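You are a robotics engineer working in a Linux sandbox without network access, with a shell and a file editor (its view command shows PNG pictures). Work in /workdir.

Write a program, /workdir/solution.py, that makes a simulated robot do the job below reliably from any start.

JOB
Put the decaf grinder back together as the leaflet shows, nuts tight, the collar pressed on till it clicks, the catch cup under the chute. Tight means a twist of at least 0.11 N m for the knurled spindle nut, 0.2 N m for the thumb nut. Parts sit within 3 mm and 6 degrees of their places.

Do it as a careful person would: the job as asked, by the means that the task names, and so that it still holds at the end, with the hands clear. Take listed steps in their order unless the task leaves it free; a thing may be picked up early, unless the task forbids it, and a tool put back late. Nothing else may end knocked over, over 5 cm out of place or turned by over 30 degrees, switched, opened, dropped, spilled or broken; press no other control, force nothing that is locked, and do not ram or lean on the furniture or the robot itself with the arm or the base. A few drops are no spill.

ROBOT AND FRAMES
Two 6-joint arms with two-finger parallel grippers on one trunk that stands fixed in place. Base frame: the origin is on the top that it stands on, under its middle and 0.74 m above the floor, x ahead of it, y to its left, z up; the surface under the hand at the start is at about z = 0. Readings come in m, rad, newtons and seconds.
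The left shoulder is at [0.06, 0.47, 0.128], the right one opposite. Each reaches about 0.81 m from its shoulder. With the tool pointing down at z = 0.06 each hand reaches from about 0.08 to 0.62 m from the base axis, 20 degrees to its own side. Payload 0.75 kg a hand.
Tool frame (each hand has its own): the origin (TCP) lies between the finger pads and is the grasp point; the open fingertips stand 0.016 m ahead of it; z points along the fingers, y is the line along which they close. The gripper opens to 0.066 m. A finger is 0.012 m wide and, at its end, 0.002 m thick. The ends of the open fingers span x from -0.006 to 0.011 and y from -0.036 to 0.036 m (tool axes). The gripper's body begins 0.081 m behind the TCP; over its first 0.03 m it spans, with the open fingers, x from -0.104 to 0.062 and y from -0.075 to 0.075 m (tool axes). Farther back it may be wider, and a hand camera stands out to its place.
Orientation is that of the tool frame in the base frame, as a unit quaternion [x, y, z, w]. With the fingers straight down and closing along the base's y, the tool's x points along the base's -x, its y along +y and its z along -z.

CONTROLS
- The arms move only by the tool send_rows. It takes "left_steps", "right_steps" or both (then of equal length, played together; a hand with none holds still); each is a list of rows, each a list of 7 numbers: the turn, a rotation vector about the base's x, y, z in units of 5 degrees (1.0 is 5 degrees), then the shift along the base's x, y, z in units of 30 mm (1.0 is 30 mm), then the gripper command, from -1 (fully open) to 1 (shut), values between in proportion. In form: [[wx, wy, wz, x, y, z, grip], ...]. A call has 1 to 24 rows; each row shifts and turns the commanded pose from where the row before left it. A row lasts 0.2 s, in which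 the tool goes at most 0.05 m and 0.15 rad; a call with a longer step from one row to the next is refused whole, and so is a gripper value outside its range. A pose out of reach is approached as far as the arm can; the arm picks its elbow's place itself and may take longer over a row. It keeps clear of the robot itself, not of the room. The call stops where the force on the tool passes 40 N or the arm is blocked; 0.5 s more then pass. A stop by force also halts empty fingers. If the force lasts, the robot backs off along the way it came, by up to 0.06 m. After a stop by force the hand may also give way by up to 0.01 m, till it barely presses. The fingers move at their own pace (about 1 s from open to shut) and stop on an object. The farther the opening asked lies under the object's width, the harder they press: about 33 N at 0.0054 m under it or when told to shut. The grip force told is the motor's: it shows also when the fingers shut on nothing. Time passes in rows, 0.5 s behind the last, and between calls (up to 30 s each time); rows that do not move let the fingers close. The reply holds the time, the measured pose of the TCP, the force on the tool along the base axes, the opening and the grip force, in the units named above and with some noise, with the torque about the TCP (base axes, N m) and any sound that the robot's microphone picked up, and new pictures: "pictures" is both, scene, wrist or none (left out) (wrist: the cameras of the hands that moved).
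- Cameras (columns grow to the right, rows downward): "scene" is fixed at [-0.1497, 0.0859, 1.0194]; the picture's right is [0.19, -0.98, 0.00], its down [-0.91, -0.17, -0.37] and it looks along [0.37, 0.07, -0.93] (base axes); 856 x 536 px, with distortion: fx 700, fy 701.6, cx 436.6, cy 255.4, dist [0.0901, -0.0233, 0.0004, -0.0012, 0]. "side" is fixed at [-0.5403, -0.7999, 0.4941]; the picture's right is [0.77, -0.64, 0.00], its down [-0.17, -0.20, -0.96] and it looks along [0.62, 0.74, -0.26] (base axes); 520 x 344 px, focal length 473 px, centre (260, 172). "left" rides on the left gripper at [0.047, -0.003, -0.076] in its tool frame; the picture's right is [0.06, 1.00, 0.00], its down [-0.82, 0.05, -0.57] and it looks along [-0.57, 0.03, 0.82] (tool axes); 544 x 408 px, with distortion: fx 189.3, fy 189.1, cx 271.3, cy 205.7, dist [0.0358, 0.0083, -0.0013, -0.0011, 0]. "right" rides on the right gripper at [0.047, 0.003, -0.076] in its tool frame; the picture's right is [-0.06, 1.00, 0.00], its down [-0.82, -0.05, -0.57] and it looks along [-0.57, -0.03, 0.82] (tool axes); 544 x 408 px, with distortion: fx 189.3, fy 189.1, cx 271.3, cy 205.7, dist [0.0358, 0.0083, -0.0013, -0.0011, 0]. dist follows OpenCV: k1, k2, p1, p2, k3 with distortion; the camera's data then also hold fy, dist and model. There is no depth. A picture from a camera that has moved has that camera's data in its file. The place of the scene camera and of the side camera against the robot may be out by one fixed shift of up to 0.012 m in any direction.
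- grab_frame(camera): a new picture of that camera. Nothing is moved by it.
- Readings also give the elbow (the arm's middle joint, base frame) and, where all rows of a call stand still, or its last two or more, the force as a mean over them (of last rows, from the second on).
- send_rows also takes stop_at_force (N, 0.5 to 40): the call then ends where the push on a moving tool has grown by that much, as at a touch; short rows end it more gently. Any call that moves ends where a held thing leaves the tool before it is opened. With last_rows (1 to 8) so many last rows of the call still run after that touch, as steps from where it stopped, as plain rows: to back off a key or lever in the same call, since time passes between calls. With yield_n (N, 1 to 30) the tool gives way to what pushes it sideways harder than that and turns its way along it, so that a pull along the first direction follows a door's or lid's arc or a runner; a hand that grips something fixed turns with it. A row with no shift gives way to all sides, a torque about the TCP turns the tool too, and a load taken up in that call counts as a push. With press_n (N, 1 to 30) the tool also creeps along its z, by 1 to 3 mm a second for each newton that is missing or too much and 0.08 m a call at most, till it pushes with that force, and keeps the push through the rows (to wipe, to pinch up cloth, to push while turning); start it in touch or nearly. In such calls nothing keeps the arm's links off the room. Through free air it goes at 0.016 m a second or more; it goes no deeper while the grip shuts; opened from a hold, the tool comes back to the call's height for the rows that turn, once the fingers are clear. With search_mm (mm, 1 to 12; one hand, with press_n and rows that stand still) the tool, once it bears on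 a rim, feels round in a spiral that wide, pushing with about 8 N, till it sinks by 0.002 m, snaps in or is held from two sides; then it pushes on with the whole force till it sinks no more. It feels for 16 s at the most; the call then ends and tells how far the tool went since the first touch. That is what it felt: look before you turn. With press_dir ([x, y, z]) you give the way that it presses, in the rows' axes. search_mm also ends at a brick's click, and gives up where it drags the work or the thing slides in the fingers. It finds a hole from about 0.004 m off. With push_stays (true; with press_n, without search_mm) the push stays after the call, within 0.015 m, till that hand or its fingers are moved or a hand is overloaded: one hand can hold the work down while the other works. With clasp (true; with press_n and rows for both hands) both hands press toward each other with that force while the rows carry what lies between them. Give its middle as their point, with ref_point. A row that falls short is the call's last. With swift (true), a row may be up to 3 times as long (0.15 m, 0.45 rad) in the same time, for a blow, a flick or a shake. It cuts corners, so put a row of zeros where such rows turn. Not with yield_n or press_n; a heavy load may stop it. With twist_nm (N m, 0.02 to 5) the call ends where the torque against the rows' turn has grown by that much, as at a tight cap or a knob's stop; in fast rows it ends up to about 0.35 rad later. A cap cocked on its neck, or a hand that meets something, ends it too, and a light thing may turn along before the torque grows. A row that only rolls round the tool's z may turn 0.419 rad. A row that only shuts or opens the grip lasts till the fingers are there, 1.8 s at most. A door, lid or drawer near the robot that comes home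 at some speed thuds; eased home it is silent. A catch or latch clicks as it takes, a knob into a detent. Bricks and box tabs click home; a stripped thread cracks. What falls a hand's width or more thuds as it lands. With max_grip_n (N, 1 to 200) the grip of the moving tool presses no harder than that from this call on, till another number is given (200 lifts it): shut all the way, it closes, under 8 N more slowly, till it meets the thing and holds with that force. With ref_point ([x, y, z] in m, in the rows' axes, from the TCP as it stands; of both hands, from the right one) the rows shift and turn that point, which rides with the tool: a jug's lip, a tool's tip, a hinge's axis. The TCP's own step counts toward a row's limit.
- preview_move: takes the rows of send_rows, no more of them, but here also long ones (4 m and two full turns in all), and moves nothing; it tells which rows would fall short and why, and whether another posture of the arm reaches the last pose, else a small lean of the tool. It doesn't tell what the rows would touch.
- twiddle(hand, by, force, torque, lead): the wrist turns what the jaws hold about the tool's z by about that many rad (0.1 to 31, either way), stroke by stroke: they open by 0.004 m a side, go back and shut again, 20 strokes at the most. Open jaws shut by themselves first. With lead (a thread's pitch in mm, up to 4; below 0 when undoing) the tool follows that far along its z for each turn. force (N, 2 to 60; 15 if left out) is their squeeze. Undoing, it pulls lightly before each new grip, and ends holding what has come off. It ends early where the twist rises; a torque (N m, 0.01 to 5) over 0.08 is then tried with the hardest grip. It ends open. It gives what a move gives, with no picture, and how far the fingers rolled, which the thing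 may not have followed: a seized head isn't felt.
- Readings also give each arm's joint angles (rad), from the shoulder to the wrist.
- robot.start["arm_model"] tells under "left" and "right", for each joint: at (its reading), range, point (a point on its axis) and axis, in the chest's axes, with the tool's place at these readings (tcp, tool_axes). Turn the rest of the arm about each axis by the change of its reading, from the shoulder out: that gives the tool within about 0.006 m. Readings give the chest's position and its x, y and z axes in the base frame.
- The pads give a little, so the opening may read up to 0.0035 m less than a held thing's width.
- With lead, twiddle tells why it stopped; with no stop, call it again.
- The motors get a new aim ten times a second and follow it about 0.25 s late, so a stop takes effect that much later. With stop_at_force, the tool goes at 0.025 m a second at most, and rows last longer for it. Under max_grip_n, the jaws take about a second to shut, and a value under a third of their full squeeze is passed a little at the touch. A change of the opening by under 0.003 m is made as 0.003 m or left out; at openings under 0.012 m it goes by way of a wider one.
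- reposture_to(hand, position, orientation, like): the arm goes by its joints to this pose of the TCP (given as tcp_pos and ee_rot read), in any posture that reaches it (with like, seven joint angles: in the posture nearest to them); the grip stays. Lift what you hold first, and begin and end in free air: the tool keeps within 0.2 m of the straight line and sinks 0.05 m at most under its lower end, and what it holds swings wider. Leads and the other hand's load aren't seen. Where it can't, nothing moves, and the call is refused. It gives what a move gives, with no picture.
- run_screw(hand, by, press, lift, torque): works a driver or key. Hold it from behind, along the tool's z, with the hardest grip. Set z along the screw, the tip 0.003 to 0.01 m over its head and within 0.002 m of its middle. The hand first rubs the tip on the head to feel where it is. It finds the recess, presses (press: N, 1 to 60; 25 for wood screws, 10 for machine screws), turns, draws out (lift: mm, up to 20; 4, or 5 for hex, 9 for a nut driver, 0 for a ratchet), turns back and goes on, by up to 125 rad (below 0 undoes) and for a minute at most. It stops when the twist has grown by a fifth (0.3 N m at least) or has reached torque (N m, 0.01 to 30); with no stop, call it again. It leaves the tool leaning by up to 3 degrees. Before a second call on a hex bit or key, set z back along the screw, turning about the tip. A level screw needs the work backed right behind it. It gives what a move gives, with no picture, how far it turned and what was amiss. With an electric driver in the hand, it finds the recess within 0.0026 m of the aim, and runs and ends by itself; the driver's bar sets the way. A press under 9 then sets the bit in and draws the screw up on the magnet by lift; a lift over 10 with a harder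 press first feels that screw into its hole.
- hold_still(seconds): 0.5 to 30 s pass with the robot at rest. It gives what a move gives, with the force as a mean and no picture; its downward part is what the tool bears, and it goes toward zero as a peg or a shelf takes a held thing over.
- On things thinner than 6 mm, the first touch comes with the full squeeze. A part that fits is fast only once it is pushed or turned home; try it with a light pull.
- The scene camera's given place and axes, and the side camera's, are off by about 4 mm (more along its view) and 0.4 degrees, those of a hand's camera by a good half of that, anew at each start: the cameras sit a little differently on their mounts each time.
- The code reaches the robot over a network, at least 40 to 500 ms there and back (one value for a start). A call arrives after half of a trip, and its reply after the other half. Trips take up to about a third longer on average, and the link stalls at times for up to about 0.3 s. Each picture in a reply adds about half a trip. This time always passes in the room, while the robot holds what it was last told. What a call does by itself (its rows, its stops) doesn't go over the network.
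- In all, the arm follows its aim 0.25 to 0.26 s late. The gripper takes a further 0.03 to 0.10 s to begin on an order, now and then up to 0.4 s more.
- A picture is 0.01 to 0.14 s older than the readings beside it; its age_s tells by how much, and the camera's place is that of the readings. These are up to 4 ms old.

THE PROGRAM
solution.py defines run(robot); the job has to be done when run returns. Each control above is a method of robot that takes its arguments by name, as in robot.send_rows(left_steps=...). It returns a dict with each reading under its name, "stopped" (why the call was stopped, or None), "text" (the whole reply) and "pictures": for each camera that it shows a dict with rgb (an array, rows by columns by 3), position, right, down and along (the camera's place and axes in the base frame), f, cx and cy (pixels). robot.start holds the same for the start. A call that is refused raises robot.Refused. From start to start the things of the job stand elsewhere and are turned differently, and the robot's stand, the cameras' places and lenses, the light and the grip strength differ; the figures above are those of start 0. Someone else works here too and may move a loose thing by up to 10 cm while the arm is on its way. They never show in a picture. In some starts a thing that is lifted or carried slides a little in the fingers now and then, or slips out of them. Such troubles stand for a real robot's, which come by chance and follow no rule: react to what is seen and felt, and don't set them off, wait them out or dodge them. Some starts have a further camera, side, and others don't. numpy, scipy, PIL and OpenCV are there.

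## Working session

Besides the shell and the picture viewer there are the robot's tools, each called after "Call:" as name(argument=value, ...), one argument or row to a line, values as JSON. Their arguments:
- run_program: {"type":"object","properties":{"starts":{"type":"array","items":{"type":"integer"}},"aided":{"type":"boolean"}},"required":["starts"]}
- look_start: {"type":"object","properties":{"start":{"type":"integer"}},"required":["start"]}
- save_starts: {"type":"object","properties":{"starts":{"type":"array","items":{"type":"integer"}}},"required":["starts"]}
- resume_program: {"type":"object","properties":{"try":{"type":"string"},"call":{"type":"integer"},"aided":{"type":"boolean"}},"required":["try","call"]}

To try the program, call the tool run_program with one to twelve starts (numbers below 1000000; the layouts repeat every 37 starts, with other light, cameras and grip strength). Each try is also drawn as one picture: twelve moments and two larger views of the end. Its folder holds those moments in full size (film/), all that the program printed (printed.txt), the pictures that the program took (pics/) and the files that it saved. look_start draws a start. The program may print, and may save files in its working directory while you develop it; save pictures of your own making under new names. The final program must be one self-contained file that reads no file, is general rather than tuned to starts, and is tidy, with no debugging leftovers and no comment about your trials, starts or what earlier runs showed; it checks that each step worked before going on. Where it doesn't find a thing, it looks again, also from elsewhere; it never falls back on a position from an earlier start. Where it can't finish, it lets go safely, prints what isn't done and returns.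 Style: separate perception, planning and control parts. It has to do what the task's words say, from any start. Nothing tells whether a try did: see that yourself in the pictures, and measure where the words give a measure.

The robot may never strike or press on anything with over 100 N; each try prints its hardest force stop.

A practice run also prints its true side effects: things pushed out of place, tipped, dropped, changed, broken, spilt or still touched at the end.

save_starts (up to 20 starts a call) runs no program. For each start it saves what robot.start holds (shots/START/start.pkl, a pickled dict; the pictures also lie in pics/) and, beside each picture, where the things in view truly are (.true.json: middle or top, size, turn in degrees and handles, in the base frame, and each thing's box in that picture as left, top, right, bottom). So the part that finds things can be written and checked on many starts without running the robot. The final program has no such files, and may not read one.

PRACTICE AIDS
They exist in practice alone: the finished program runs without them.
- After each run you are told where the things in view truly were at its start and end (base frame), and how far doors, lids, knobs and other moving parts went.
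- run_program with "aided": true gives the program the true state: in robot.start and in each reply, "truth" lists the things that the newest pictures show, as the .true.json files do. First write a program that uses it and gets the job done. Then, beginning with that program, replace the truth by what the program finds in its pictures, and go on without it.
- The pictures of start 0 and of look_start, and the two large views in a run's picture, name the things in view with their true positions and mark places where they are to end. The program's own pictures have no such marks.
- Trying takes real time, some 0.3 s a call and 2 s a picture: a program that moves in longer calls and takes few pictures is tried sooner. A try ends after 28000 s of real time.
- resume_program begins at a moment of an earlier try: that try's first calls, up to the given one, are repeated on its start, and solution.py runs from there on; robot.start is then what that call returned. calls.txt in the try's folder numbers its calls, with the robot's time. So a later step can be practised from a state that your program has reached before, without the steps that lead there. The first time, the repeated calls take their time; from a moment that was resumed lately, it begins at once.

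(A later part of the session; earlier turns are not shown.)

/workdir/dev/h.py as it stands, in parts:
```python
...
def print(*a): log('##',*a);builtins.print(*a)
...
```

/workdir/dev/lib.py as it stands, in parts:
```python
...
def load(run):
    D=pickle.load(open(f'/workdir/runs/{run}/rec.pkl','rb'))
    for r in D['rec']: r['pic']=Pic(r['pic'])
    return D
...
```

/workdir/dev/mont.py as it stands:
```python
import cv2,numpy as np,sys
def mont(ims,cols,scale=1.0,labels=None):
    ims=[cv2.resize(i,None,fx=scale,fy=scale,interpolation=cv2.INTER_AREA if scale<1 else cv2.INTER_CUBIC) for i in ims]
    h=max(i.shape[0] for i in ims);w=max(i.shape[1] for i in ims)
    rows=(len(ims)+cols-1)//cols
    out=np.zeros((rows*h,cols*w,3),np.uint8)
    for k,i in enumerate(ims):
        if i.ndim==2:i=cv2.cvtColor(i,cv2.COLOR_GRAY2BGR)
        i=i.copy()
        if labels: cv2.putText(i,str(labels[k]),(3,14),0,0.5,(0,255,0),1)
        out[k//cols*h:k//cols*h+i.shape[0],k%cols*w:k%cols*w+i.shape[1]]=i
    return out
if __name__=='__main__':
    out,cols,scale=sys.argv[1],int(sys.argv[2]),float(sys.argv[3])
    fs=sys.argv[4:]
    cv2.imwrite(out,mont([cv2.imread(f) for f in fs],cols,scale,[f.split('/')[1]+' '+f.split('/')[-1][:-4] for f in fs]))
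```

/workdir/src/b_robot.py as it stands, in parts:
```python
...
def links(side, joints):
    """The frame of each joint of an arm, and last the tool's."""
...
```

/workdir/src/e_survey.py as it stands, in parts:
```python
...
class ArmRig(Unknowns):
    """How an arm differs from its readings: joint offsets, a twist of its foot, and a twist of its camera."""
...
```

Call:
run_program(
  starts=[34,67],
  aided=true,
)

```text
start 34: the program ran to its end; ended at 3711 s after 1706 calls; force stops 6, the hardest at 58 N; side effects: none; picture: runs/042_start34/film.png
truly, at the start (base frame, m): grinder motor middle [0.369, 0.15, 0.078], turned -84.0 degrees; brass bearing middle [0.362, 0.493, 0.004], turned 143.0 degrees; sweeper middle [0.381, 0.545, 0.005], turned 98.0 degrees; cone burr middle [0.227, 0.491, 0.01], turned 33.0 degrees; red bush middle [0.212, 0.326, 0.005], turned -64.0 degrees; burr housing middle [0.411, 0.379, 0.017], turned 81.0 degrees; ring burr middle [0.215, 0.211, 0.014], turned -140.0 degrees; bean hopper middle [0.447, -0.013, 0.038], turned 80.0 degrees; knobbed lid middle [0.359, -0.03, 0.014], turned 173.0 degrees; catch cup middle [0.126, 0.116, 0.029], turned -18.0 degrees; knurled spindle nut middle [0.251, 0.378, 0.006], turned 69.0 degrees; thumb nut middle [0.505, -0.078, 0.007], turned -163.0 degrees; thumb nut middle [0.279, -0.059, 0.007], turned 104.0 degrees; grind collar middle [0.296, -0.132, 0.015], turned -70.0 degrees; tap handle middle [0.275, -0.43, 0.07], turned 90.0 degrees; tap handle middle [0.335, -0.43, 0.07], turned 90.0 degrees
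truly, at the end (base frame, m): grinder motor middle [0.367, 0.152, 0.078], turned -85.0 degrees; sweeper middle [0.398, 0.155, 0.112], turned 50.0 degrees; cone burr middle [0.398, 0.154, 0.127], turned 174.0 degrees; red bush middle [0.398, 0.154, 0.141], turned -111.0 degrees; burr housing middle [0.397, 0.155, 0.117], turned 95.0 degrees; ring burr middle [0.398, 0.155, 0.128], turned -105.0 degrees; bean hopper middle [0.398, 0.155, 0.183], turned 69.0 degrees; knobbed lid middle [0.397, 0.155, 0.227], turned 173.0 degrees; catch cup middle [0.312, 0.147, 0.041], turned 171.0 degrees; knurled spindle nut middle [0.398, 0.155, 0.153], turned 169.0 degrees; thumb nut middle [0.404, 0.089, 0.115], turned 103.0 degrees; thumb nut middle [0.392, 0.22, 0.115], turned -108.0 degrees; grind collar middle [0.397, 0.155, 0.141], turned -124.0 degrees; tap handle middle [0.275, -0.43, 0.07], turned 90.0 degrees; tap handle middle [0.335, -0.43, 0.07], turned 90.0 degrees; tap handle middle [0.395, -0.43, 0.07], turned 90.0 degrees
Trying again: the cone burr is not where it was seen.
Trying again: the thread does not take the knurled spindle nut this way up.
Trying again: the thread does not take the knurled spindle nut this way up.
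Trying again: the knurled spindle nut is not where it was set down.
Trying again: the bean hopper has slid in the fingers.
calls 1706 real 5699s

start 67: the program ran to its end; ended at 4896 s after 1556 calls; force stops 0; side effects: none; picture: runs/042_start67/film.png
truly, at the start (base frame, m): grinder motor middle [0.312, 0.18, 0.078], turned 10.0 degrees; brass bearing middle [0.312, 0.393, 0.004], turned 140.0 degrees; sweeper middle [0.298, 0.569, 0.005], turned -59.0 degrees; cone burr middle [0.162, 0.124, 0.01], turned -164.0 degrees; red bush middle [0.072, 0.286, 0.005], turned 130.0 degrees; burr housing middle [0.394, 0.384, 0.017], turned -98.0 degrees; ring burr middle [0.115, 0.209, 0.014], turned -108.0 degrees; bean hopper middle [0.552, -0.007, 0.038], turned -157.0 degrees; knobbed lid middle [0.197, -0.044, 0.014], turned 167.0 degrees; catch cup middle [0.304, -0.206, 0.029], turned 65.0 degrees; knurled spindle nut middle [0.247, 0.42, 0.006], turned -6.0 degrees; thumb nut middle [0.214, -0.12, 0.007], turned -57.0 degrees; thumb nut middle [0.294, 0.319, 0.007], turned 35.0 degrees; grind collar middle [0.349, -0.005, 0.015], turned 102.0 degrees; tap handle middle [0.285, -0.38, 0.07], turned 90.0 degrees; tap handle middle [0.345, -0.38, 0.07], turned 90.0 degrees
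truly, at the end (base frame, m): grinder motor middle [0.312, 0.18, 0.078], turned 10.0 degrees; sweeper middle [0.306, 0.21, 0.113], turned -140.0 degrees; cone burr middle [0.107, 0.138, 0.013], turned 82.0 degrees; red bush middle [0.072, 0.286, 0.005], turned 130.0 degrees; burr housing middle [0.394, 0.384, 0.017], turned -98.0 degrees; ring burr middle [0.115, 0.209, 0.014], turned -108.0 degrees; bean hopper middle [0.552, -0.007, 0.038], turned -157.0 degrees; knobbed lid middle [0.166, -0.085, 0.017], turned -122.0 degrees; catch cup middle [0.155, 0.037, 0.029], turned -50.0 degrees; knurled spindle nut middle [0.074, 0.1, 0.006], turned 28.0 degrees; thumb nut middle [0.214, -0.12, 0.007], turned -57.0 degrees; thumb nut middle [0.294, 0.319, 0.007], turned 35.0 degrees; grind collar middle [0.349, -0.005, 0.015], turned 102.0 degrees; tap handle middle [0.225, -0.38, 0.07], turned 90.0 degrees; tap handle middle [0.285, -0.38, 0.07], turned 90.0 degrees; tap handle middle [0.345, -0.38, 0.07], turned 90.0 degrees
Trying again: the cone burr is not to be seen.
Trying again: the cone burr is not to be seen.
Trying again: the cone burr is not to be seen.
Trying again: the cone burr is not to be seen.
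Trying again: the cone burr is not to be seen.
Trying again: the cone burr is not to be seen.
Trying again: the cone burr is not to be seen.
Trying again: the cone burr is not to be seen.
Trying again: the cone burr is not to be seen.
== {step.kind.name} call {s.r.n} real {time.time()-s.t0:.0f}s');s.mark(STEPS.index(step));super().fit(step)
                                                                                                                         ~~~~~~~~~~~^^^^^^
  File "solution.py", line 2418, in fit
    raise Stuck(f"the {step.kind.name} could not be fitted")
<run_path>.Stuck: the cone burr could not be fitted

calls 1556 real 4985s
```

```bash
cd /workdir; grep -v "load q\|motor q\|stroke" runs/042_start34/log.txt | cut -c1-230 | head -120
```

```text
  52 stock hous 0.64/5 burr 0.64/6 cup 0.61/4 bear 0.60/6 swee 0.59/5 nut 0.57/5 bush 0.57/6 hopp 0.57/5 burr 0.54/5 nut 0.49/5 nut 0.43/7 coll 0.43/6 lid 0.39/5 13 of 13
== flip knurled spindle nut 52
  56 plan left cost 7.4 yaw 1.31 tilt -0.75 lift 0.0 skew 1.309 [0.22 0.07] TURN 3.14->1.39 at [245.38 377.04  -0.  ] [[0.251, 0.378, 0.006]]
   call 80 {'left hand out of reach, approached as far as the arm can': 'row 7 (row 7: joint 5 at its end (1 is at the shoulder); short by 0.006 m and 0.0 rad)'} None
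  84 plan left cost 7.6 yaw 1.04 tilt -0.55 lift 0.0 skew 0.0 [0.22 0.07] TURN 1.57->0.10 at [ 213.38   62.75 1037.46] [[0.224, 0.073, 0.01]]
== flip catch cup 104
  108 plan left cost 2.6 yaw -1.05 tilt -0.75 lift 0.0 skew -1.047 [0.11 0.15] TURN 3.14->1.29 at [121.36 114.86  -0.01] [[0.126, 0.116, 0.029]]
  135 plan left cost 1.9 yaw -0.53 tilt -0.55 lift 0.0 skew 0.0 [0.1  0.15] TURN 1.57->0.00 at [ 108.97  148.97 -528.57] [[0.111, 0.151, 0.026]]
== flip sweeper 157
  160 plan left cost 2.3 yaw 0.00 tilt -0.7 lift 0 skew 0.0 None  at [ 375.5   544.8  1710.84] [[0.381, 0.545, 0.005]]
   call 170 {'stopped in row 14 (left hand)': 'the force on the tool passed its limit at 48 N (the readings are from after the stop); the commanded pose is now the measured one'} stopped in row 14 (left hand): the force on the too
   call 173 {'stopped in row 8 (left hand)': 'the force on the tool passed its limit at 58 N (the readings are from after the stop); the commanded pose is now the measured one'} stopped in row 8 (left hand): the force on the tool 
   call 176 {'stopped in row 9 (left hand)': 'the force on the tool passed its limit at 49 N (the readings are from after the stop); the commanded pose is now the measured one'} stopped in row 9 (left hand): the force on the tool 
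mishap the left arm finds no free route
== flip knobbed lid 192
  195 plan right cost 1.9 yaw -3.14 tilt -0.7 lift 0 skew -3.142 None  at [355.16 -31.75  -0.  ] [[0.359, -0.03, 0.014]]
TOPPLED knobbed lid by 1.97 from 0.030 at [ 0.14 -0.  ] {'name': 'knobbed lid', 'centre': [0.359, -0.03, 0.014], 'size': [0.058, 0.058, 0.028], 'yaw': 173.0, 'tilt': 0, 'foot_top_z': [0.0, 0.028], 'call': 176}
== flip cone burr 212
  214 plan left cost 2.3 yaw 0.52 tilt -0.7 lift 0 skew 0.524 None  at [221.52 490.14   0.  ] [[0.227, 0.491, 0.01]]
TOPPLED cone burr by 1.97 from 0.045 at [0.12 0.06] {'name': 'cone burr', 'centre': [0.227, 0.491, 0.01], 'size': [0.035, 0.033, 0.02], 'yaw': 33.0, 'tilt': 0, 'foot_top_z': [0.0, 0.02], 'call': 176}
  281 examine knurled spindle nut True views 3 0@0:93/0.78 90@-142:22/0.45 90@38:15/0.42 90@-36:2/0.36 TRUE (180, -99.0, 4, 105)
  288 examine catch cup True views 3 0@-0:172/0.64 180@0:118/0.65 90@-102:-27/0.27 90@-9:-48/0.26 TRUE (179, -88.0, 3, 112)
  296 examine sweeper True views 3 0@0:175/0.77 180@-0:73/0.60 90@172:-13/0.31 90@125:-21/0.30 TRUE (118, 42.0, 550, 120)
  302 examine knobbed lid False views 2 180@0:-35/0.24 135@-46:-40/0.24 0@0:-43/0.20 135@1:-43/0.22 TRUE (0, 173.0, 126, 126)
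  310 examine knobbed lid False views 3 0@0:-78/0.16 135@-30:-82/0.18 135@-5:-83/0.15 135@90:-91/0.18 TRUE (0, 173.0, 140, 134)
  317 examine knobbed lid True views 3 135@163:60/0.47 0@-0:-75/0.19 180@0:-81/0.18 135@-137:-85/0.20 TRUE (0, 173.0, 184, 141)
  324 examine cone burr True views 3 0@-0:84/0.57 116@-63:17/0.40 116@-180:7/0.37 180@0:0/0.35 TRUE (0, 33.0, 158, 148)
  325 stock hous 0.64/3 burr 0.63/5 bear 0.61/4 nut 0.55/3 hopp 0.54/5 bush 0.50/6 nut 0.46/5 coll 0.46/4 nut 0.00/4 cup 0.00/3 swee 0.00/550 lid 0.00/184 burr 0.00/158 13 of 13
   TIPPED {'name': 'sweeper', 'centre': [0.129, 0.054, 0.113], 'size': [0.035, 0.034, 0.009], 'yaw': 42.0, 'tilt': 118, 'foot_top_z': [0.095, 0.13], 'call': 176}
   TIPPED {'name': 'knurled spindle nut', 'centre': [0.225, 0.07, 0.006], 'size': [0.021, 0.02, 0.012], 'yaw': -99.0, 'tilt': 180, 'foot_top_z': [0.0, 0.012], 'call': 176}
   TIPPED {'name': 'catch cup', 'centre': [0.083, 0.179, 0.029], 'size': [0.052, 0.052, 0.058], 'yaw': -88.0, 'tilt': 179, 'foot_top_z': [0.0, 0.059], 'call': 176}
== brass bearing call 325 real 1020s
  328 plan left cost 1.2 yaw 0.79 tilt 0.0 lift 0.0 skew 0.785 None  at [356.8  492.38  -0.  ] [[0.362, 0.493, 0.004]]
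  356 lower True foot 98.9 goal 100.0 F [ 4.3 -3.8 16.8]
  359 fitted TRUE [0.362, 0.493] local [-341.9   28.9] z [0.0, 0.008] tilt 0 yaw 143.0 (age 183)
== sweeper call 359 real 1086s
  362 plan left cost 1.2 yaw 0.15 tilt 0.0 lift 0.0 skew 0.0 None  at [ 376.15  544.87 1717.7 ] [[0.129, 0.054, 0.113]]
  393 lower True foot 107.1 goal 108.0 F [ 2.6 -3.4 15.4]
  396 fitted TRUE [0.129, 0.054] local [  70.4 -248.7] z [0.095, 0.13] tilt 118 yaw 42.0 (age 220)
== cone burr call 396 real 1172s
  400 sight q 0.01 [375.3  544.53  -0.15] [[0.227, 0.491, 0.01]]
## Trying again: the cone burr is not where it was seen.
  448 examine knurled spindle nut True views 3 0@0:90/0.76 90@-143:20/0.44 90@37:17/0.43 90@145:0/0.35 TRUE (180, -99.0, 3, 272)
  455 examine catch cup True views 3 0@0:181/0.65 180@0:113/0.64 90@-103:-27/0.27 90@167:-30/0.29 TRUE (179, -88.0, 3, 279)
  463 examine knobbed lid False views 3 0@0:-76/0.16 135@-133:-80/0.18 135@-146:-84/0.17 135@-77:-86/0.17 TRUE (0, 173.0, 145, 287)
  470 examine knobbed lid False views 3 135@164:51/0.45 135@175:4/0.36 0@0:-63/0.21 180@-0:-79/0.19 TRUE (0, 173.0, 183, 294)
  477 examine knobbed lid False views 3 135@-2:-72/0.22 135@26:-82/0.20 135@-120:-87/0.17 0@0:-95/0.14 TRUE (0, 173.0, 234, 301)
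  484 examine knobbed lid False views 3 135@-68:-47/0.23 135@-166:-64/0.23 135@-80:-70/0.21 135@2:-74/0.21 TRUE (0, 173.0, 248, 308)
  491 examine knobbed lid False views 3 135@-72:-6/0.34 135@-10:-15/0.32 180@0:-18/0.31 135@-87:-18/0.32 TRUE (0, 173.0, 177, 315)
  498 examine cone burr False views 2 116@91:-48/0.12 116@150:-54/0.10 116@113:-56/0.08 116@-100:-58/0.11 TRUE (0, 33.0, 159, 322)
  505 examine cone burr False views 3 116@-84:-31/0.26 116@-174:-52/0.20 116@9:-52/0.21 116@-135:-63/0.16 TRUE (0, 33.0, 281, 329)
  513 examine cone burr False views 3 116@103:-32/0.25 116@-81:-48/0.21 116@-14:-56/0.18 116@-17:-61/0.16 TRUE (0, 33.0, 284, 337)
  520 examine cone burr False views 3 116@177:-2/0.35 116@-120:-14/0.31 116@118:-16/0.31 180@-0:-33/0.26 TRUE (0, 33.0, 294, 344)
  527 examine cone burr True views 3 0@0:183/0.88 180@0:16/0.42 116@-137:-7/0.34 116@140:-8/0.33 TRUE (0, 33.0, 480, 351)
  528 stock hous 0.63/3 burr 0.60/3 nut 0.59/3 hopp 0.57/3 bush 0.51/6 nut 0.43/5 coll 0.42/4 nut 0.00/3 cup 0.00/3 burr 0.00/480 10 of 11
   TIPPED {'name': 'sweeper', 'centre': [0.129, 0.054, 0.113], 'size': [0.035, 0.034, 0.009], 'yaw': 42.0, 'tilt': 118, 'foot_top_z': [0.095, 0.13], 'call': 176}
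   TIPPED {'name': 'knurled spindle nut', 'centre': [0.225, 0.07, 0.006], 'size': [0.021, 0.02, 0.012], 'yaw': -99.0, 'tilt': 180, 'foot_top_z': [0.0, 0.012], 'call': 176}
   TIPPED {'name': 'catch cup', 'centre': [0.083, 0.179, 0.029], 'size': [0.052, 0.052, 0.058], 'yaw': -88.0, 'tilt': 179, 'foot_top_z': [0.0, 0.059], 'call': 176}
  531 plan left cost 3.0 yaw -0.52 tilt -0.4 lift 0.0 skew -0.524 None  at [105.05  26.33   0.17] [[0.227, 0.491, 0.01]]
  561 lower True foot 116.5 goal 117.0 F [ 3.4 -6.1 11.9]
  564 fitted TRUE [0.227, 0.491] local [-354.  -105.6] z [0.0, 0.02] tilt 0 yaw 33.0 (age 388)
== red bush call 564 real 1694s
  567 plan left cost 1.3 yaw -0.79 tilt 0.0 lift 0.0 skew -0.785 None  at [207.31 325.68  -0.  ] [[0.212, 0.326, 0.005]]
  603 lower True foot 137.3 goal 137.0 F [ 3.4 -3.4 16.2]
  606 fitted TRUE [0.212, 0.326] local [-191.4 -137.7] z [0.0, 0.009] tilt 0 yaw -64.0 (age 430)
== knurled spindle nut call 606 real 1814s
  609 plan left cost 1.1 yaw -1.05 tilt 0.0 lift 0.0 skew -1.047 None  at [221.22  69.75   0.14] [[0.225, 0.07, 0.006]]
  637 lower True foot 154.9 goal 154.4 F [ 8.7 -9.2  7.6]
   641 engage False rise 16.8 turned 3.2 arc [ 1.94 -3.46] 40s
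  658 lower True foot 154.8 goal 154.4 F [ 6.8 -6.8 14.8]
   662 engage False rise 19.1 turned 3.2 arc [ 1.94 -3.46] 37s
## Trying again: the thread does not take the knurled spindle nut this way up.
  679 plan left cost 6.5 yaw -1.31 tilt -0.75 lift 0.0 skew 0.264 [0.11 0.09] TURN 3.14->1.39 at [  170.43    85.66 -1572.84] [[0.225, 0.07, 0.006]]
   call 697 {'stopped in row 6 (left hand)': 'the force on the tool passed its limit at 40 N (the readings are from after the stop); the commanded pose is now the measured one'} stopped in row 6 (left hand): the force on the tool 
   call 700 {'stopped in row 6 (left hand)': 'the force on the tool passed its limit at 42 N (the readings are from after the stop); the commanded pose is now the measured one'} stopped in row 6 (left hand): the force on the tool 
   call 703 {'stopped in row 1 (left hand)': 'the force on the tool passed its limit at 40 N (the readings are from after the stop); the commanded pose is now the measured one'} stopped in row 1 (left hand): the force on the tool 
  714 examine knurled spindle nut True views 3 0@-89:119/0.89 90@-54:28/0.48 90@-148:25/0.47 90@-26:10/0.40 TRUE (180, -99.0, 76, 538)
  717 plan left cost 1.1 yaw -1.31 tilt 0.0 lift 0.0 skew 0.252 None  at [  206.02    -2.5  -1561.45] [[0.225, 0.07, 0.006]]
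  741 lower True foot 149.4 goal 154.4 F [ 8.4 -7.5  3.4]
   745 engage False rise 16.7 turned 3.2 arc [ 1.94 -3.46] 23s
  762 lower True foot 145.9 goal 154.4 F [ 4.6 -6.1 12. ]
   766 engage False rise 17.3 turned 3.2 arc [ 1.94 -3.46] 46s
## Trying again: the thread does not take the knurled spindle nut this way up.
  784 plan left cost 6.5 yaw -1.57 tilt -0.75 lift 0.0 skew 0.002 [0.11 0.09] TURN 3.14->1.39 at [  169.27    83.52 -1573.27] [[0.225, 0.07, 0.006]]
  819 examine knurled spindle nut False views 3 90@-34:-49/0.12 90@-127:-65/0.05 90@-158:-75/0.00 90@-68:-75/0.00 TRUE (180, -99.0, 53, 643)
## Trying again: the knurled spindle nut is not where it was set down.
  867 examine knurled spindle nut False views 3 90@-138:-19/0.26 90@-77:-24/0.24 90@-69:-26/0.23 90@-133:-29/0.22 TRUE (180, -99.0, 75, 691)
  876 examine knurled spindle nut True views 3 90@160:98/0.80 90@-21:98/0.80 0@0:23/0.46 TRUE (180, -99.0, 110, 700)
  884 examine catch cup True views 3 0@-0:172/0.64 180@0:109/0.62 90@168:-29/0.29 90@-102:-32/0.26 TRUE (179, -88.0, 6, 708)
  891 examine knobbed lid False views 3 0@0:-66/0.20 135@-31:-70/0.19 135@12:-75/0.16 180@0:-87/0.16 TRUE (0, 173.0, 135, 715)
  898 examine knobbed lid False views 3 0@0:-80/0.16 135@-15:-80/0.14 135@-87:-83/0.18 135@173:-93/0.17 TRUE (0, 173.0, 141, 722)
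  905 examine knobbed lid False views 3 135@-126:-52/0.25 0@0:-89/0.15 135@-13:-94/0.17 180@-0:-101/0.15 TRUE (0, 173.0, 233, 729)
  912 examine knobbed lid False views 3 135@-58:-66/0.22 135@-18:-75/0.18 0@-0:-88/0.16 180@-0:-92/0.15 TRUE (0, 173.0, 242, 736)
  919 examine knobbed lid True views 3 180@0:138/0.63 0@-0:-62/0.21 135@-29:-75/0.20 135@-93:-83/0.20 TRUE (0, 173.0, 242, 743)
  920 stock burr 0.64/3 hous 0.63/3 hopp 0.56/5 nut 0.52/3 nut 0.51/5 coll 0.46/4 nut 0.00/110 cup 0.00/6 lid 0.00/242 9 of 9
   TIPPED {'name': 'sweeper', 'centre': [0.129, 0.054, 0.113], 'size': [0.035, 0.034, 0.009], 'yaw': 42.0, 'tilt': 118, 'foot_top_z': [0.095, 0.13], 'call': 176}
   TIPPED {'name': 'knurled spindle nut', 'centre': [0.225, 0.07, 0.006], 'size': [0.021, 0.02, 0.012], 'yaw': -99.0, 'tilt': 180, 'foot_top_z': [0.0, 0.012], 'call': 176}
   TIPPED {'name': 'catch cup', 'centre': [0.083, 0.179, 0.029], 'size': [0.052, 0.052, 0.058], 'yaw': -88.0, 'tilt': 179, 'foot_top_z': [0.0, 0.059], 'call': 176}
  924 plan left cost 18.9 yaw 5.93 tilt 0.0 lift 0.0 skew -3.142 [0.15 0.04] TURN 1.57->1.57 at [ 202.94  -36.72 2788.12] [[0.225, 0.07, 0.006]]
  955 examine knurled spindle nut True views 3 90@-120:80/0.72 0@-120:22/0.45 90@-151:-10/0.30 TRUE (180, -99.0, 37, 779)
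  959 plan left cost 4.3 yaw -2.07 tilt -0.75 lift 0.0 skew 0.0 [0.11 0.07] TURN 1.57->0.00 at [  200.15    41.57 -2074.57] [[0.225, 0.07, 0.006]]
  989 examine knurled spindle nut True views 3 0@135:109/0.90 90@-97:37/0.52 90@-170:25/0.47 90@-8:25/0.47 TRUE (180, -99.0, 118, 813)
  992 plan left cost 2.4 yaw 0.00 tilt 0.0 lift 0.0 skew -2.36 None  at [ 107.04   70.59 2360.23] [[0.225, 0.07, 0.006]]
  1015 lower True foot 153.8 goal 154.4 F [ 6.7 -6.6 14.8]
   1019 engage True rise 0.1 turned 3.2 arc [ 1.94 -3.46] 47s
   1078 wring [0.   0.18 0.16 0.31] 0.0199 13s
  1081 fitted TRUE [0.225, 0.07] local [  64.5 -151.6] z [0.0, 0.012] tilt 180 yaw -99.0 (age 905)
== burr housing call 1081 real 3472s
  1084 plan left cost 0.2 yaw 5.36 tilt 0.0 lift 0.0 skew 0.8 None  at [ 406.54  379.3  1415.1 ] [[0.411, 0.379, 0.017]]
  1104 lower False foot 119.1 goal 100.0 F [ 1.8 -1.   4.7]
  1125 lower True foot 100.1 goal 100.0 F [ 3.3 -2.5 14.2]
  1128 fitted TRUE [0.411, 0.379] local [-223.4   65.7] z [0.0, 0.034] tilt 0 yaw 81.0 (age 952)
== thumb nut call 1128 real 3606s
  1131 plan left cost 3.4 yaw -1.05 tilt 0.0 lift 0.0 skew -1.047 None  at [275.17 -60.01   0.  ] [[0.505, -0.078, 0.007], [0.279, -0.059, 0.007]]
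  1157 lower True foot 116.2 goal 115.5 F [ 3.5 -4.6 16.5]
   1162 engage True rise 0.1 turned 4.9 arc [ 2.05 -3.35] 79s
   1236 wring [ 0.    0.3   0.29  0.27  0.25  0.19  0.08  0.09 -0.03  0.02  0.09  0.37] 0.0238 55s
  1239 fitted TRUE [0.279, -0.059] local [ 198.4 -111.4] z [0.0, 0.014] tilt 0 yaw 104.0 (age 1063)
== thumb nut call 1239 real 4106s
  1243 plan right cost 4.9 yaw 1.05 tilt 0.2 lift 0.0 skew 1.047 [ 0.14 -0.  ]  at [501.23 -79.08   0.  ] [[0.505, -0.078, 0.007], [0.279, -0.059, 0.007]]
```

```bash
cd /workdir; grep -v "load q\|motor q\|stroke" runs/042_start67/log.txt | cut -c1-230 | head -75
```

```text
  48 stock burr 0.62/3 hous 0.57/3 swee 0.54/2 bear 0.52/2 nut 0.52/3 cup 0.51/4 nut 0.47/3 nut 0.46/2 lid 0.45/3 burr 0.43/3 bush 0.43/2 coll 0.43/4 hopp 0.41/3 13 of 13
== flip knurled spindle nut 48
  52 plan left cost 6.8 yaw 0.79 tilt -0.75 lift 0.0 skew 0.785 [0.08 0.1 ] TURN 3.14->1.39 at [247.55 418.87  -0.  ] [[0.247, 0.42, 0.006]]
  82 plan left cost 5.0 yaw -0.52 tilt -0.75 lift 0.0 skew 0.0 [0.08 0.1 ] TURN 1.57->0.00 at [  80.93   98.87 -521.65] [[0.077, 0.096, 0.01]]
== flip catch cup 104
  109 plan right cost 2.7 yaw 0.26 tilt -0.75 lift 0.0 skew 0.262 [0.15 0.04] TURN 3.14->1.29 at [ 306.55 -203.26   -0.  ] [[0.304, -0.206, 0.029]]
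  134 plan right cost 2.1 yaw 0.51 tilt -0.55 lift 0.0 skew 0.0 [0.15 0.04] TURN 1.57->0.00 at [  96.55 -130.17  507.53] [[0.091, -0.134, 0.026]]
== flip sweeper 155
  158 plan left cost 2.3 yaw 0.00 tilt -0.7 lift 0 skew 0.0 None  at [298.57 570.38 533.2 ] [[0.298, 0.569, 0.005]]
TOPPLED sweeper by 1.97 from 0.030 at [0.34 0.49] {'name': 'sweeper', 'centre': [0.332, 0.493, 0.044], 'size': [0.035, 0.034, 0.009], 'yaw': -134.0, 'tilt': 113, 'foot_top_z': [0.026, 0.062], 'call': 172}
== flip knobbed lid 176
  178 plan right cost 1.8 yaw -0.26 tilt -0.7 lift 0 skew -0.262 None  at [199.7  -41.78   0.  ] [[0.197, -0.044, 0.014]]
TOPPLED knobbed lid by 1.97 from 0.030 at [ 0.12 -0.06] {'name': 'knobbed lid', 'centre': [0.197, -0.044, 0.014], 'size': [0.058, 0.058, 0.028], 'yaw': 167.0, 'tilt': 0, 'foot_top_z': [0.0, 0.028], 'call': 172}
== flip cone burr 196
  199 plan left cost 3.5 yaw 2.88 tilt -0.7 lift 0 skew 2.88 None  at [164.89 127.51   0.  ] [[0.162, 0.124, 0.01]]
TOPPLED cone burr by 1.97 from 0.045 at [0.15 0.13] {'name': 'cone burr', 'centre': [0.162, 0.124, 0.01], 'size': [0.035, 0.033, 0.02], 'yaw': -164.0, 'tilt': 0, 'foot_top_z': [0.0, 0.02], 'call': 172}
  266 examine knurled spindle nut True views 3 0@0:92/0.82 90@-84:33/0.50 90@-169:29/0.48 90@179:23/0.46 TRUE (180, 28.0, 4, 94)
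  275 examine catch cup True views 3 0@0:151/0.59 180@0:125/0.67 90@104:-36/0.25 90@-167:-52/0.25 TRUE (180, -50.0, 3, 103)
  283 examine sweeper True views 3 180@0:125/0.78 0@0:53/0.48 90@19:-32/0.26 90@-0:-42/0.24 TRUE (113, -134.0, 11, 111)
  292 examine knobbed lid False views 3 135@133:26/0.41 135@143:19/0.39 0@-0:-59/0.21 180@-0:-63/0.21 TRUE (0, 167.0, 48, 120)
  299 examine knobbed lid False views 3 135@-107:-78/0.19 135@-136:-85/0.18 180@0:-90/0.17 135@-42:-94/0.17 TRUE (0, 167.0, 112, 127)
  306 examine knobbed lid False views 3 0@0:-89/0.15 180@0:-94/0.15 135@100:-104/0.17 135@137:-106/0.11 TRUE (0, 167.0, 260, 134)
  313 examine knobbed lid False views 3 135@-56:-70/0.19 135@-179:-76/0.21 0@-0:-86/0.16 135@-3:-87/0.16 TRUE (0, 167.0, 330, 141)
  322 examine knobbed lid False views 3 0@-0:-77/0.18 135@-56:-101/0.15 180@0:-108/0.09 135@-7:-108/0.13 TRUE (0, 167.0, 181, 150)
  329 examine cone burr False views 3 116@-177:-36/0.25 180@0:-37/0.23 116@138:-58/0.20 116@-139:-61/0.18 TRUE (0, -164.0, 65, 157)
  335 examine cone burr False views 2 116@-111:-19/0.25 116@121:-27/0.22 116@-157:-39/0.19 180@0:-42/0.15 TRUE (0, -164.0, 84, 163)
  343 examine cone burr False views 3 116@-140:-41/0.21 116@102:-46/0.22 116@150:-48/0.21 180@-0:-53/0.19 TRUE (0, -164.0, 97, 171)
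  352 examine cone burr False views 3 0@-0:-13/0.31 180@-0:-37/0.24 116@-23:-41/0.23 116@-45:-43/0.21 TRUE (0, -164.0, 87, 180)
  359 examine cone burr False views 3 116@125:-35/0.25 116@-32:-41/0.24 116@13:-43/0.22 116@-79:-45/0.22 TRUE (0, -164.0, 126, 187)
  360 stock burr 0.63/3 bear 0.56/4 hous 0.54/6 nut 0.49/4 bush 0.44/3 coll 0.43/4 hopp 0.42/4 nut 0.35/5 nut 0.00/4 cup 0.00/3 swee 0.00/11 11 of 13
   TIPPED {'name': 'sweeper', 'centre': [0.332, 0.493, 0.044], 'size': [0.035, 0.034, 0.009], 'yaw': -134.0, 'tilt': 113, 'foot_top_z': [0.026, 0.062], 'call': 172}
   TIPPED {'name': 'knurled spindle nut', 'centre': [0.074, 0.1, 0.006], 'size': [0.021, 0.02, 0.012], 'yaw': 28.0, 'tilt': 180, 'foot_top_z': [0.0, 0.012], 'call': 172}
   TIPPED {'name': 'catch cup', 'centre': [0.155, 0.037, 0.029], 'size': [0.052, 0.052, 0.058], 'yaw': -50.0, 'tilt': 180, 'foot_top_z': [0.0, 0.058], 'call': 172}
== brass bearing call 360 real 1190s
  364 plan left cost 1.2 yaw -0.26 tilt 0.0 lift 0.0 skew -0.262 None  at [313.23 395.35   0.  ] [[0.312, 0.393, 0.004]]
  366 sight q 0.53 [313.34 395.41   0.  ] [[0.312, 0.393, 0.004]]
  403 lower True foot 99.6 goal 100.0 F [ 2.6 -1.6 16.7]
  406 fitted TRUE [0.312, 0.393] local [ 37.  209.8] z [0.0, 0.008] tilt 0 yaw 140.0 (age 234)
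== sweeper call 406 real 1274s
  410 plan left cost 7.2 yaw 0.79 tilt -0.75 lift 0.0 skew 0.785 [0.15 0.13] TURN 3.14->1.39 at [322.52 499.87   0.21] [[0.332, 0.493, 0.044]]
  444 examine sweeper True views 3 0@-120:125/0.65 180@-120:61/0.56 90@176:-15/0.31 90@-38:-18/0.30 TRUE (0, -104.0, 2, 0)
  450 plan left cost 0.8 yaw -0.23 tilt 0.0 lift 0.0 skew 0.0 None  at [  352.44   499.85 -1804.64] [[0.351, 0.498, 0.005]]
  480 lower True foot 107.8 goal 108.0 F [ 0.2  1.1 19.6]
  483 fitted TRUE [0.306, 0.21] local [-0.7 30.6] z [0.108, 0.117] tilt 0 yaw -140.0 (age 0)
== cone burr call 483 real 1462s
## Trying again: the cone burr is not to be seen.
  532 examine knurled spindle nut True views 3 0@0:92/0.83 90@-169:29/0.48 90@6:27/0.47 90@172:22/0.45 TRUE (180, 28.0, 4, 0)
  540 examine catch cup True views 3 0@0:165/0.62 180@-0:128/0.68 90@107:-39/0.24 90@94:-48/0.21 TRUE (180, -50.0, 4, 0)
  549 examine knobbed lid False views 3 135@130:42/0.44 135@144:28/0.41 0@-0:-55/0.22 135@168:-63/0.23 TRUE (137, -122.0, 7, 0)
  556 examine knobbed lid False views 3 135@-138:-75/0.20 0@0:-76/0.18 180@0:-91/0.16 135@-128:-92/0.17 TRUE (137, -122.0, 143, 0)
  563 examine knobbed lid False views 3 0@-0:-70/0.19 180@-0:-92/0.14 135@33:-95/0.16 135@10:-106/0.14 TRUE (137, -122.0, 318, 0)
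  570 examine knobbed lid False views 3 135@-179:-60/0.25 135@-29:-60/0.21 0@-0:-73/0.19 180@-0:-74/0.19 TRUE (137, -122.0, 376, 0)
  570 examine knobbed lid False views 0 TRUE (137, -122.0, 570, 0)
  578 examine cone burr False views 3 0@0:-57/0.20 116@-50:-60/0.17 116@-161:-61/0.17 180@0:-61/0.16 TRUE (122, 82.0, 88, 0)
  584 examine cone burr False views 2 116@125:-27/0.24 116@90:-29/0.21 116@-111:-30/0.22 180@0:-37/0.18 TRUE (122, 82.0, 133, 0)
  592 examine cone burr False views 3 116@-152:-41/0.22 116@-45:-47/0.19 116@144:-55/0.17 116@-35:-55/0.20 TRUE (122, 82.0, 107, 0)
  600 examine cone burr False views 3 116@131:-48/0.20 116@-168:-53/0.21 0@0:-60/0.18 116@-73:-61/0.18 TRUE (122, 82.0, 145, 0)
  609 examine cone burr False views 3 0@0:-13/0.31 116@-112:-28/0.27 180@-0:-36/0.24 116@-164:-42/0.23 TRUE (122, 82.0, 46, 0)
  610 stock hous 0.56/6 nut 0.55/4 burr 0.54/6 nut 0.50/5 coll 0.45/4 hopp 0.44/4 bush 0.39/4 nut 0.00/4 cup 0.00/4 9 of 11
   TIPPED {'name': 'cone burr', 'centre': [0.107, 0.138, 0.013], 'size': [0.035, 0.033, 0.02], 'yaw': 82.0, 'tilt': 122, 'foot_top_z': [-0.013, 0.038], 'call': 610}
   TIPPED {'name': 'knurled spindle nut', 'centre': [0.074, 0.1, 0.006], 'size': [0.021, 0.02, 0.012], 'yaw': 28.0, 'tilt': 180, 'foot_top_z': [0.0, 0.012], 'call': 610}
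   TIPPED {'name': 'knobbed lid', 'centre': [0.166, -0.085, 0.017], 'size': [0.058, 0.058, 0.028], 'yaw': -122.0, 'tilt': 137, 'foot_top_z': [-0.018, 0.052], 'call': 610}
   TIPPED {'name': 'catch cup', 'centre': [0.155, 0.037, 0.029], 'size': [0.052, 0.052, 0.058], 'yaw': -50.0, 'tilt': 180, 'foot_top_z': [0.0, 0.058], 'call': 610}
## Trying again: the cone burr is not to be seen.
  659 examine knurled spindle nut True views 3 0@0:98/0.85 90@174:25/0.47 90@-170:24/0.46 90@-7:24/0.46 TRUE (180, 28.0, 3, 0)
  667 examine catch cup True views 3 0@0:153/0.60 180@-0:126/0.67 90@109:-30/0.27 90@171:-53/0.21 TRUE (180, -50.0, 3, 0)
  676 examine knobbed lid False views 3 135@132:28/0.41 135@135:25/0.41 0@-0:-59/0.21 180@0:-63/0.21 TRUE (137, -122.0, 2, 0)
  683 examine knobbed lid False views 3 0@0:-77/0.18 135@-15:-81/0.19 135@-111:-82/0.19 135@22:-90/0.16 TRUE (137, -122.0, 142, 0)
  690 examine knobbed lid False views 3 135@-2:-75/0.18 135@-69:-83/0.16 0@-0:-92/0.15 135@26:-96/0.16 TRUE (137, -122.0, 294, 0)
  697 examine knobbed lid False views 3 135@142:-50/0.24 0@-0:-54/0.23 135@165:-77/0.18 180@0:-83/0.19 TRUE (137, -122.0, 301, 0)
  704 examine knobbed lid False views 3 135@109:-67/0.23 0@-0:-79/0.18 180@0:-81/0.17 135@-72:-82/0.15 TRUE (137, -122.0, 354, 0)
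  711 examine cone burr False views 3 116@-177:-41/0.23 116@-91:-42/0.22 180@0:-51/0.19 116@-121:-53/0.20 TRUE (122, 82.0, 84, 0)
  717 examine cone burr False views 2 116@-114:-23/0.22 116@129:-26/0.24 116@-10:-33/0.22 116@-136:-39/0.19 TRUE (122, 82.0, 140, 0)
  725 examine cone burr False views 3 116@133:-33/0.26 116@87:-37/0.23 116@-29:-42/0.23 116@-173:-45/0.23 TRUE (122, 82.0, 117, 0)
  734 examine cone burr False views 3 0@0:-20/0.29 116@-26:-37/0.25 116@-125:-37/0.25 116@-15:-40/0.24 TRUE (122, 82.0, 46, 0)
```

```bash
cd /workdir; export OMP_NUM_THREADS=1 OPENBLAS_NUM_THREADS=1; cat > dev/f1.py <<'EOF'
from lib import *
run=sys.argv[1];h=sys.argv[2]
D=pickle.load(open(f'/workdir/runs/{run}/rec.pkl','rb'));rig=ArmRig(h);rig.value=D['rigs'][h]
for n,k,kw,r in D['trace']:
    if k=='send_rows' and r.get('stopped') and 'force' in r['stopped']:
        q=np.delete(r[h+'_joint angles'],2);F=links(h,q)
        print(n,'q',q,'tcp',F[-1][:3,3]*1000,'z',F[-1][:3,2],'x',F[-1][:3,0],'wrist',F[4][:3,3]*1000,'elbow',F[2][:3,3]*1000,'F',r[h+'_wrist_force'])
EOF
python3 dev/f1.py 042_start34 left; ls runs/042_start34 runs/042_start34/film; grep -v "load q\|motor q\|stroke" runs/042_start34/log.txt | cut -c1-200 | tail -n +121 | tail -40
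```

```text
170 q [1.21 0.43 2.5  2.7  1.74 1.86] tcp [125.4   58.28 154.16] z [-0.1  -0.93  0.35] x [ 0.97 -0.17 -0.18] wrist [145.03 243.97  83.33] elbow [122.74 303.21 376.58] F [2.4, -5.2, -1.0]
173 q [1.23 0.44 2.51 2.73 1.75 1.86] tcp [123.61  59.26 148.3 ] z [-0.09 -0.94  0.34] x [ 0.97 -0.16 -0.19] wrist [140.67 246.09  79.86] elbow [121.41 299.56 374.42] F [2.9, -5.4, -1.2]
176 q [1.22 0.63 2.5  2.73 1.86 1.85] tcp [128.57  64.75  95.8 ] z [-0.06 -0.95  0.3 ] x [ 0.96 -0.14 -0.26] wrist [139.74 254.76  35.36] elbow [138.12 259.14 335.32] F [-0.9, 1.9, 3.2]
697 q [ 1.09  0.28  2.32  2.38  0.5  -2.73] tcp [207.47  43.87  29.89] z [ 0.05 -0.82 -0.57] x [-0.    0.57 -0.82] wrist [196.54 207.6  143.71] elbow [124.56 345.93 400.  ] F [0.7, 1.1, 1.6]
700 q [ 1.09  0.28  2.32  2.4   0.5  -2.74] tcp [208.98  43.73  29.33] z [ 0.06 -0.82 -0.57] x [-0.    0.57 -0.82] wrist [197.09 207.82 142.53] elbow [125.31 345.09 399.44] F [0.0, 1.0, 3.8]
703 q [ 1.09  0.29  2.32  2.41  0.52 -2.76] tcp [209.01  43.22  29.53] z [ 0.06 -0.83 -0.56] x [ 0.    0.56 -0.83] wrist [196.87 208.24 141.33] elbow [125.69 344.37 399.01] F [0.8, 1.0, 1.7]
runs/042_start34:
calls.txt
film
film.png
log.txt
pics
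printed.txt
rec.pkl
solution.py

runs/042_start34/film:
00_0s.png
01_89s.png
02_201s.png
03_347s.png
04_642s.png
05_984s.png
06_1357s.png
07_1773s.png
08_2399s.png
09_2802s.png
10_3273s.png
11_3711s.png
  1269 plan left cost 1.5 yaw -0.52 tilt 0.0 lift 0.0 skew 2.883 None  at [ 139.16   -4.51 2877.03] [[0.505, -0.078, 0.007], [0.279, -0.059, 0.007]]
  1294 lower False foot 122.7 goal 115.5 F [ 8.  -8.8  2.3]
  1312 lower True foot 115.7 goal 115.5 F [ 3.2 -5.  12.3]
   1317 engage True rise 0.7 turned 4.9 arc [ 1.86 -3.54] 60s
   1394 wring [ 0.    0.14  0.15 -0.06 -0.04  0.03  0.17  0.17  0.2   0.22  0.25  0.33] 0.0238 63s
  1397 fitted TRUE [0.279, -0.059] local [ 198.4 -111.4] z [0.0, 0.014] tilt 0 yaw 104.0 (age 1221)
== ring burr call 1397 real 4713s
  1400 plan left cost 0.6 yaw -1.31 tilt 0.0 lift 0.0 skew -1.309 None  at [211.13 209.94  -0.  ] [[0.215, 0.211, 0.014]]
  1421 lower False foot 133.3 goal 114.0 F [ 8.9 -8.8  4. ]
  1438 lower True foot 114.0 goal 114.0 F [ 4.8 -4.4 15.6]
  1441 fitted TRUE [0.215, 0.211] local [ -76.8 -146.8] z [0.0, 0.028] tilt 0 yaw -140.0 (age 1265)
== grind collar call 1441 real 4851s
  1445 plan left cost 3.0 yaw 1.57 tilt -0.6 lift 0.0 skew 1.571 None  at [ 292.33 -133.32    0.  ] [[0.296, -0.132, 0.015]]
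  1470 lower True foot 128.1 goal 129.0 F [ 5.8 -2.1  9.5]
   call 1475 {'heard': 'snap'} None
  1478 fitted TRUE [0.296, -0.132] local [ 272.8 -102.1] z [0.0, 0.03] tilt 0 yaw -70.0 (age 1302)
== bean hopper call 1478 real 4990s
  1481 plan left cost 2.9 yaw -0.52 tilt 0.4 lift 0.0 skew -0.524 None  at [443.47 -13.25  -0.  ] [[0.447, -0.013, 0.038]]
  1508 lower False foot 156.8 goal 145.0 F [ 6.4 -5.8  4.4]
  1516 lower False foot 155.1 goal 145.0 F [0.6 0.5 3.2]
  1530 lower False foot 156.2 goal 145.0 F [ 5.5 -5.8  8.3]
## Trying again: the bean hopper has slid in the fingers.
  1569 plan left cost 0.1 yaw -1.31 tilt 0.0 lift 0.0 skew -0.523 None  at [ 170.03   23.04 -786.43] [[0.447, -0.013, 0.038]]
  1601 lower True foot 145.6 goal 145.0 F [  9.4 -10.5  10.2]
  1604 fitted TRUE [0.447, -0.013] local [170.3  60.5] z [0.0, 0.075] tilt 0 yaw 80.0 (age 1428)
== knobbed lid call 1604 real 5334s
  1607 plan left cost 2.9 yaw -1.31 tilt -0.75 lift 0.0 skew -1.31 [0.41 0.37] TURN 3.14->1.29 at [194.12 147.04   0.52] [[0.359, -0.03, 0.014]]
  1638 examine knobbed lid True views 3 0@-120:76/0.52 180@-120:-77/0.19 135@-61:-101/0.17 135@-112:-130/0.13 TRUE (0, 173.0, 468, 1462)
  1641 plan left cost 0.7 yaw 0.00 tilt 0.2 lift 0.0 skew 2.093 None  at [  392.34   437.35 -2092.5 ] [[0.359, -0.03, 0.014]]
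  1664 lower True foot 212.8 goal 213.0 F [ 8.5 -8.8  8.7]
  1667 fitted TRUE [0.359, -0.03] local [178.  -28.8] z [0.0, 0.028] tilt 0 yaw 173.0 (age 1491)
== catch cup call 1667 real 5563s
  1670 plan left cost 1.5 yaw -1.31 tilt -0.3 lift 0.0 skew -1.309 None  at [ 78.67 178.21  -0.29] [[0.083, 0.179, 0.029]]
  1704 fitted TRUE [0.312, 0.147] local [  0.2 -55.2] z [0.012, 0.07] tilt 180 yaw 171.0 (age 0)
## calls 1706 real 5699s
```

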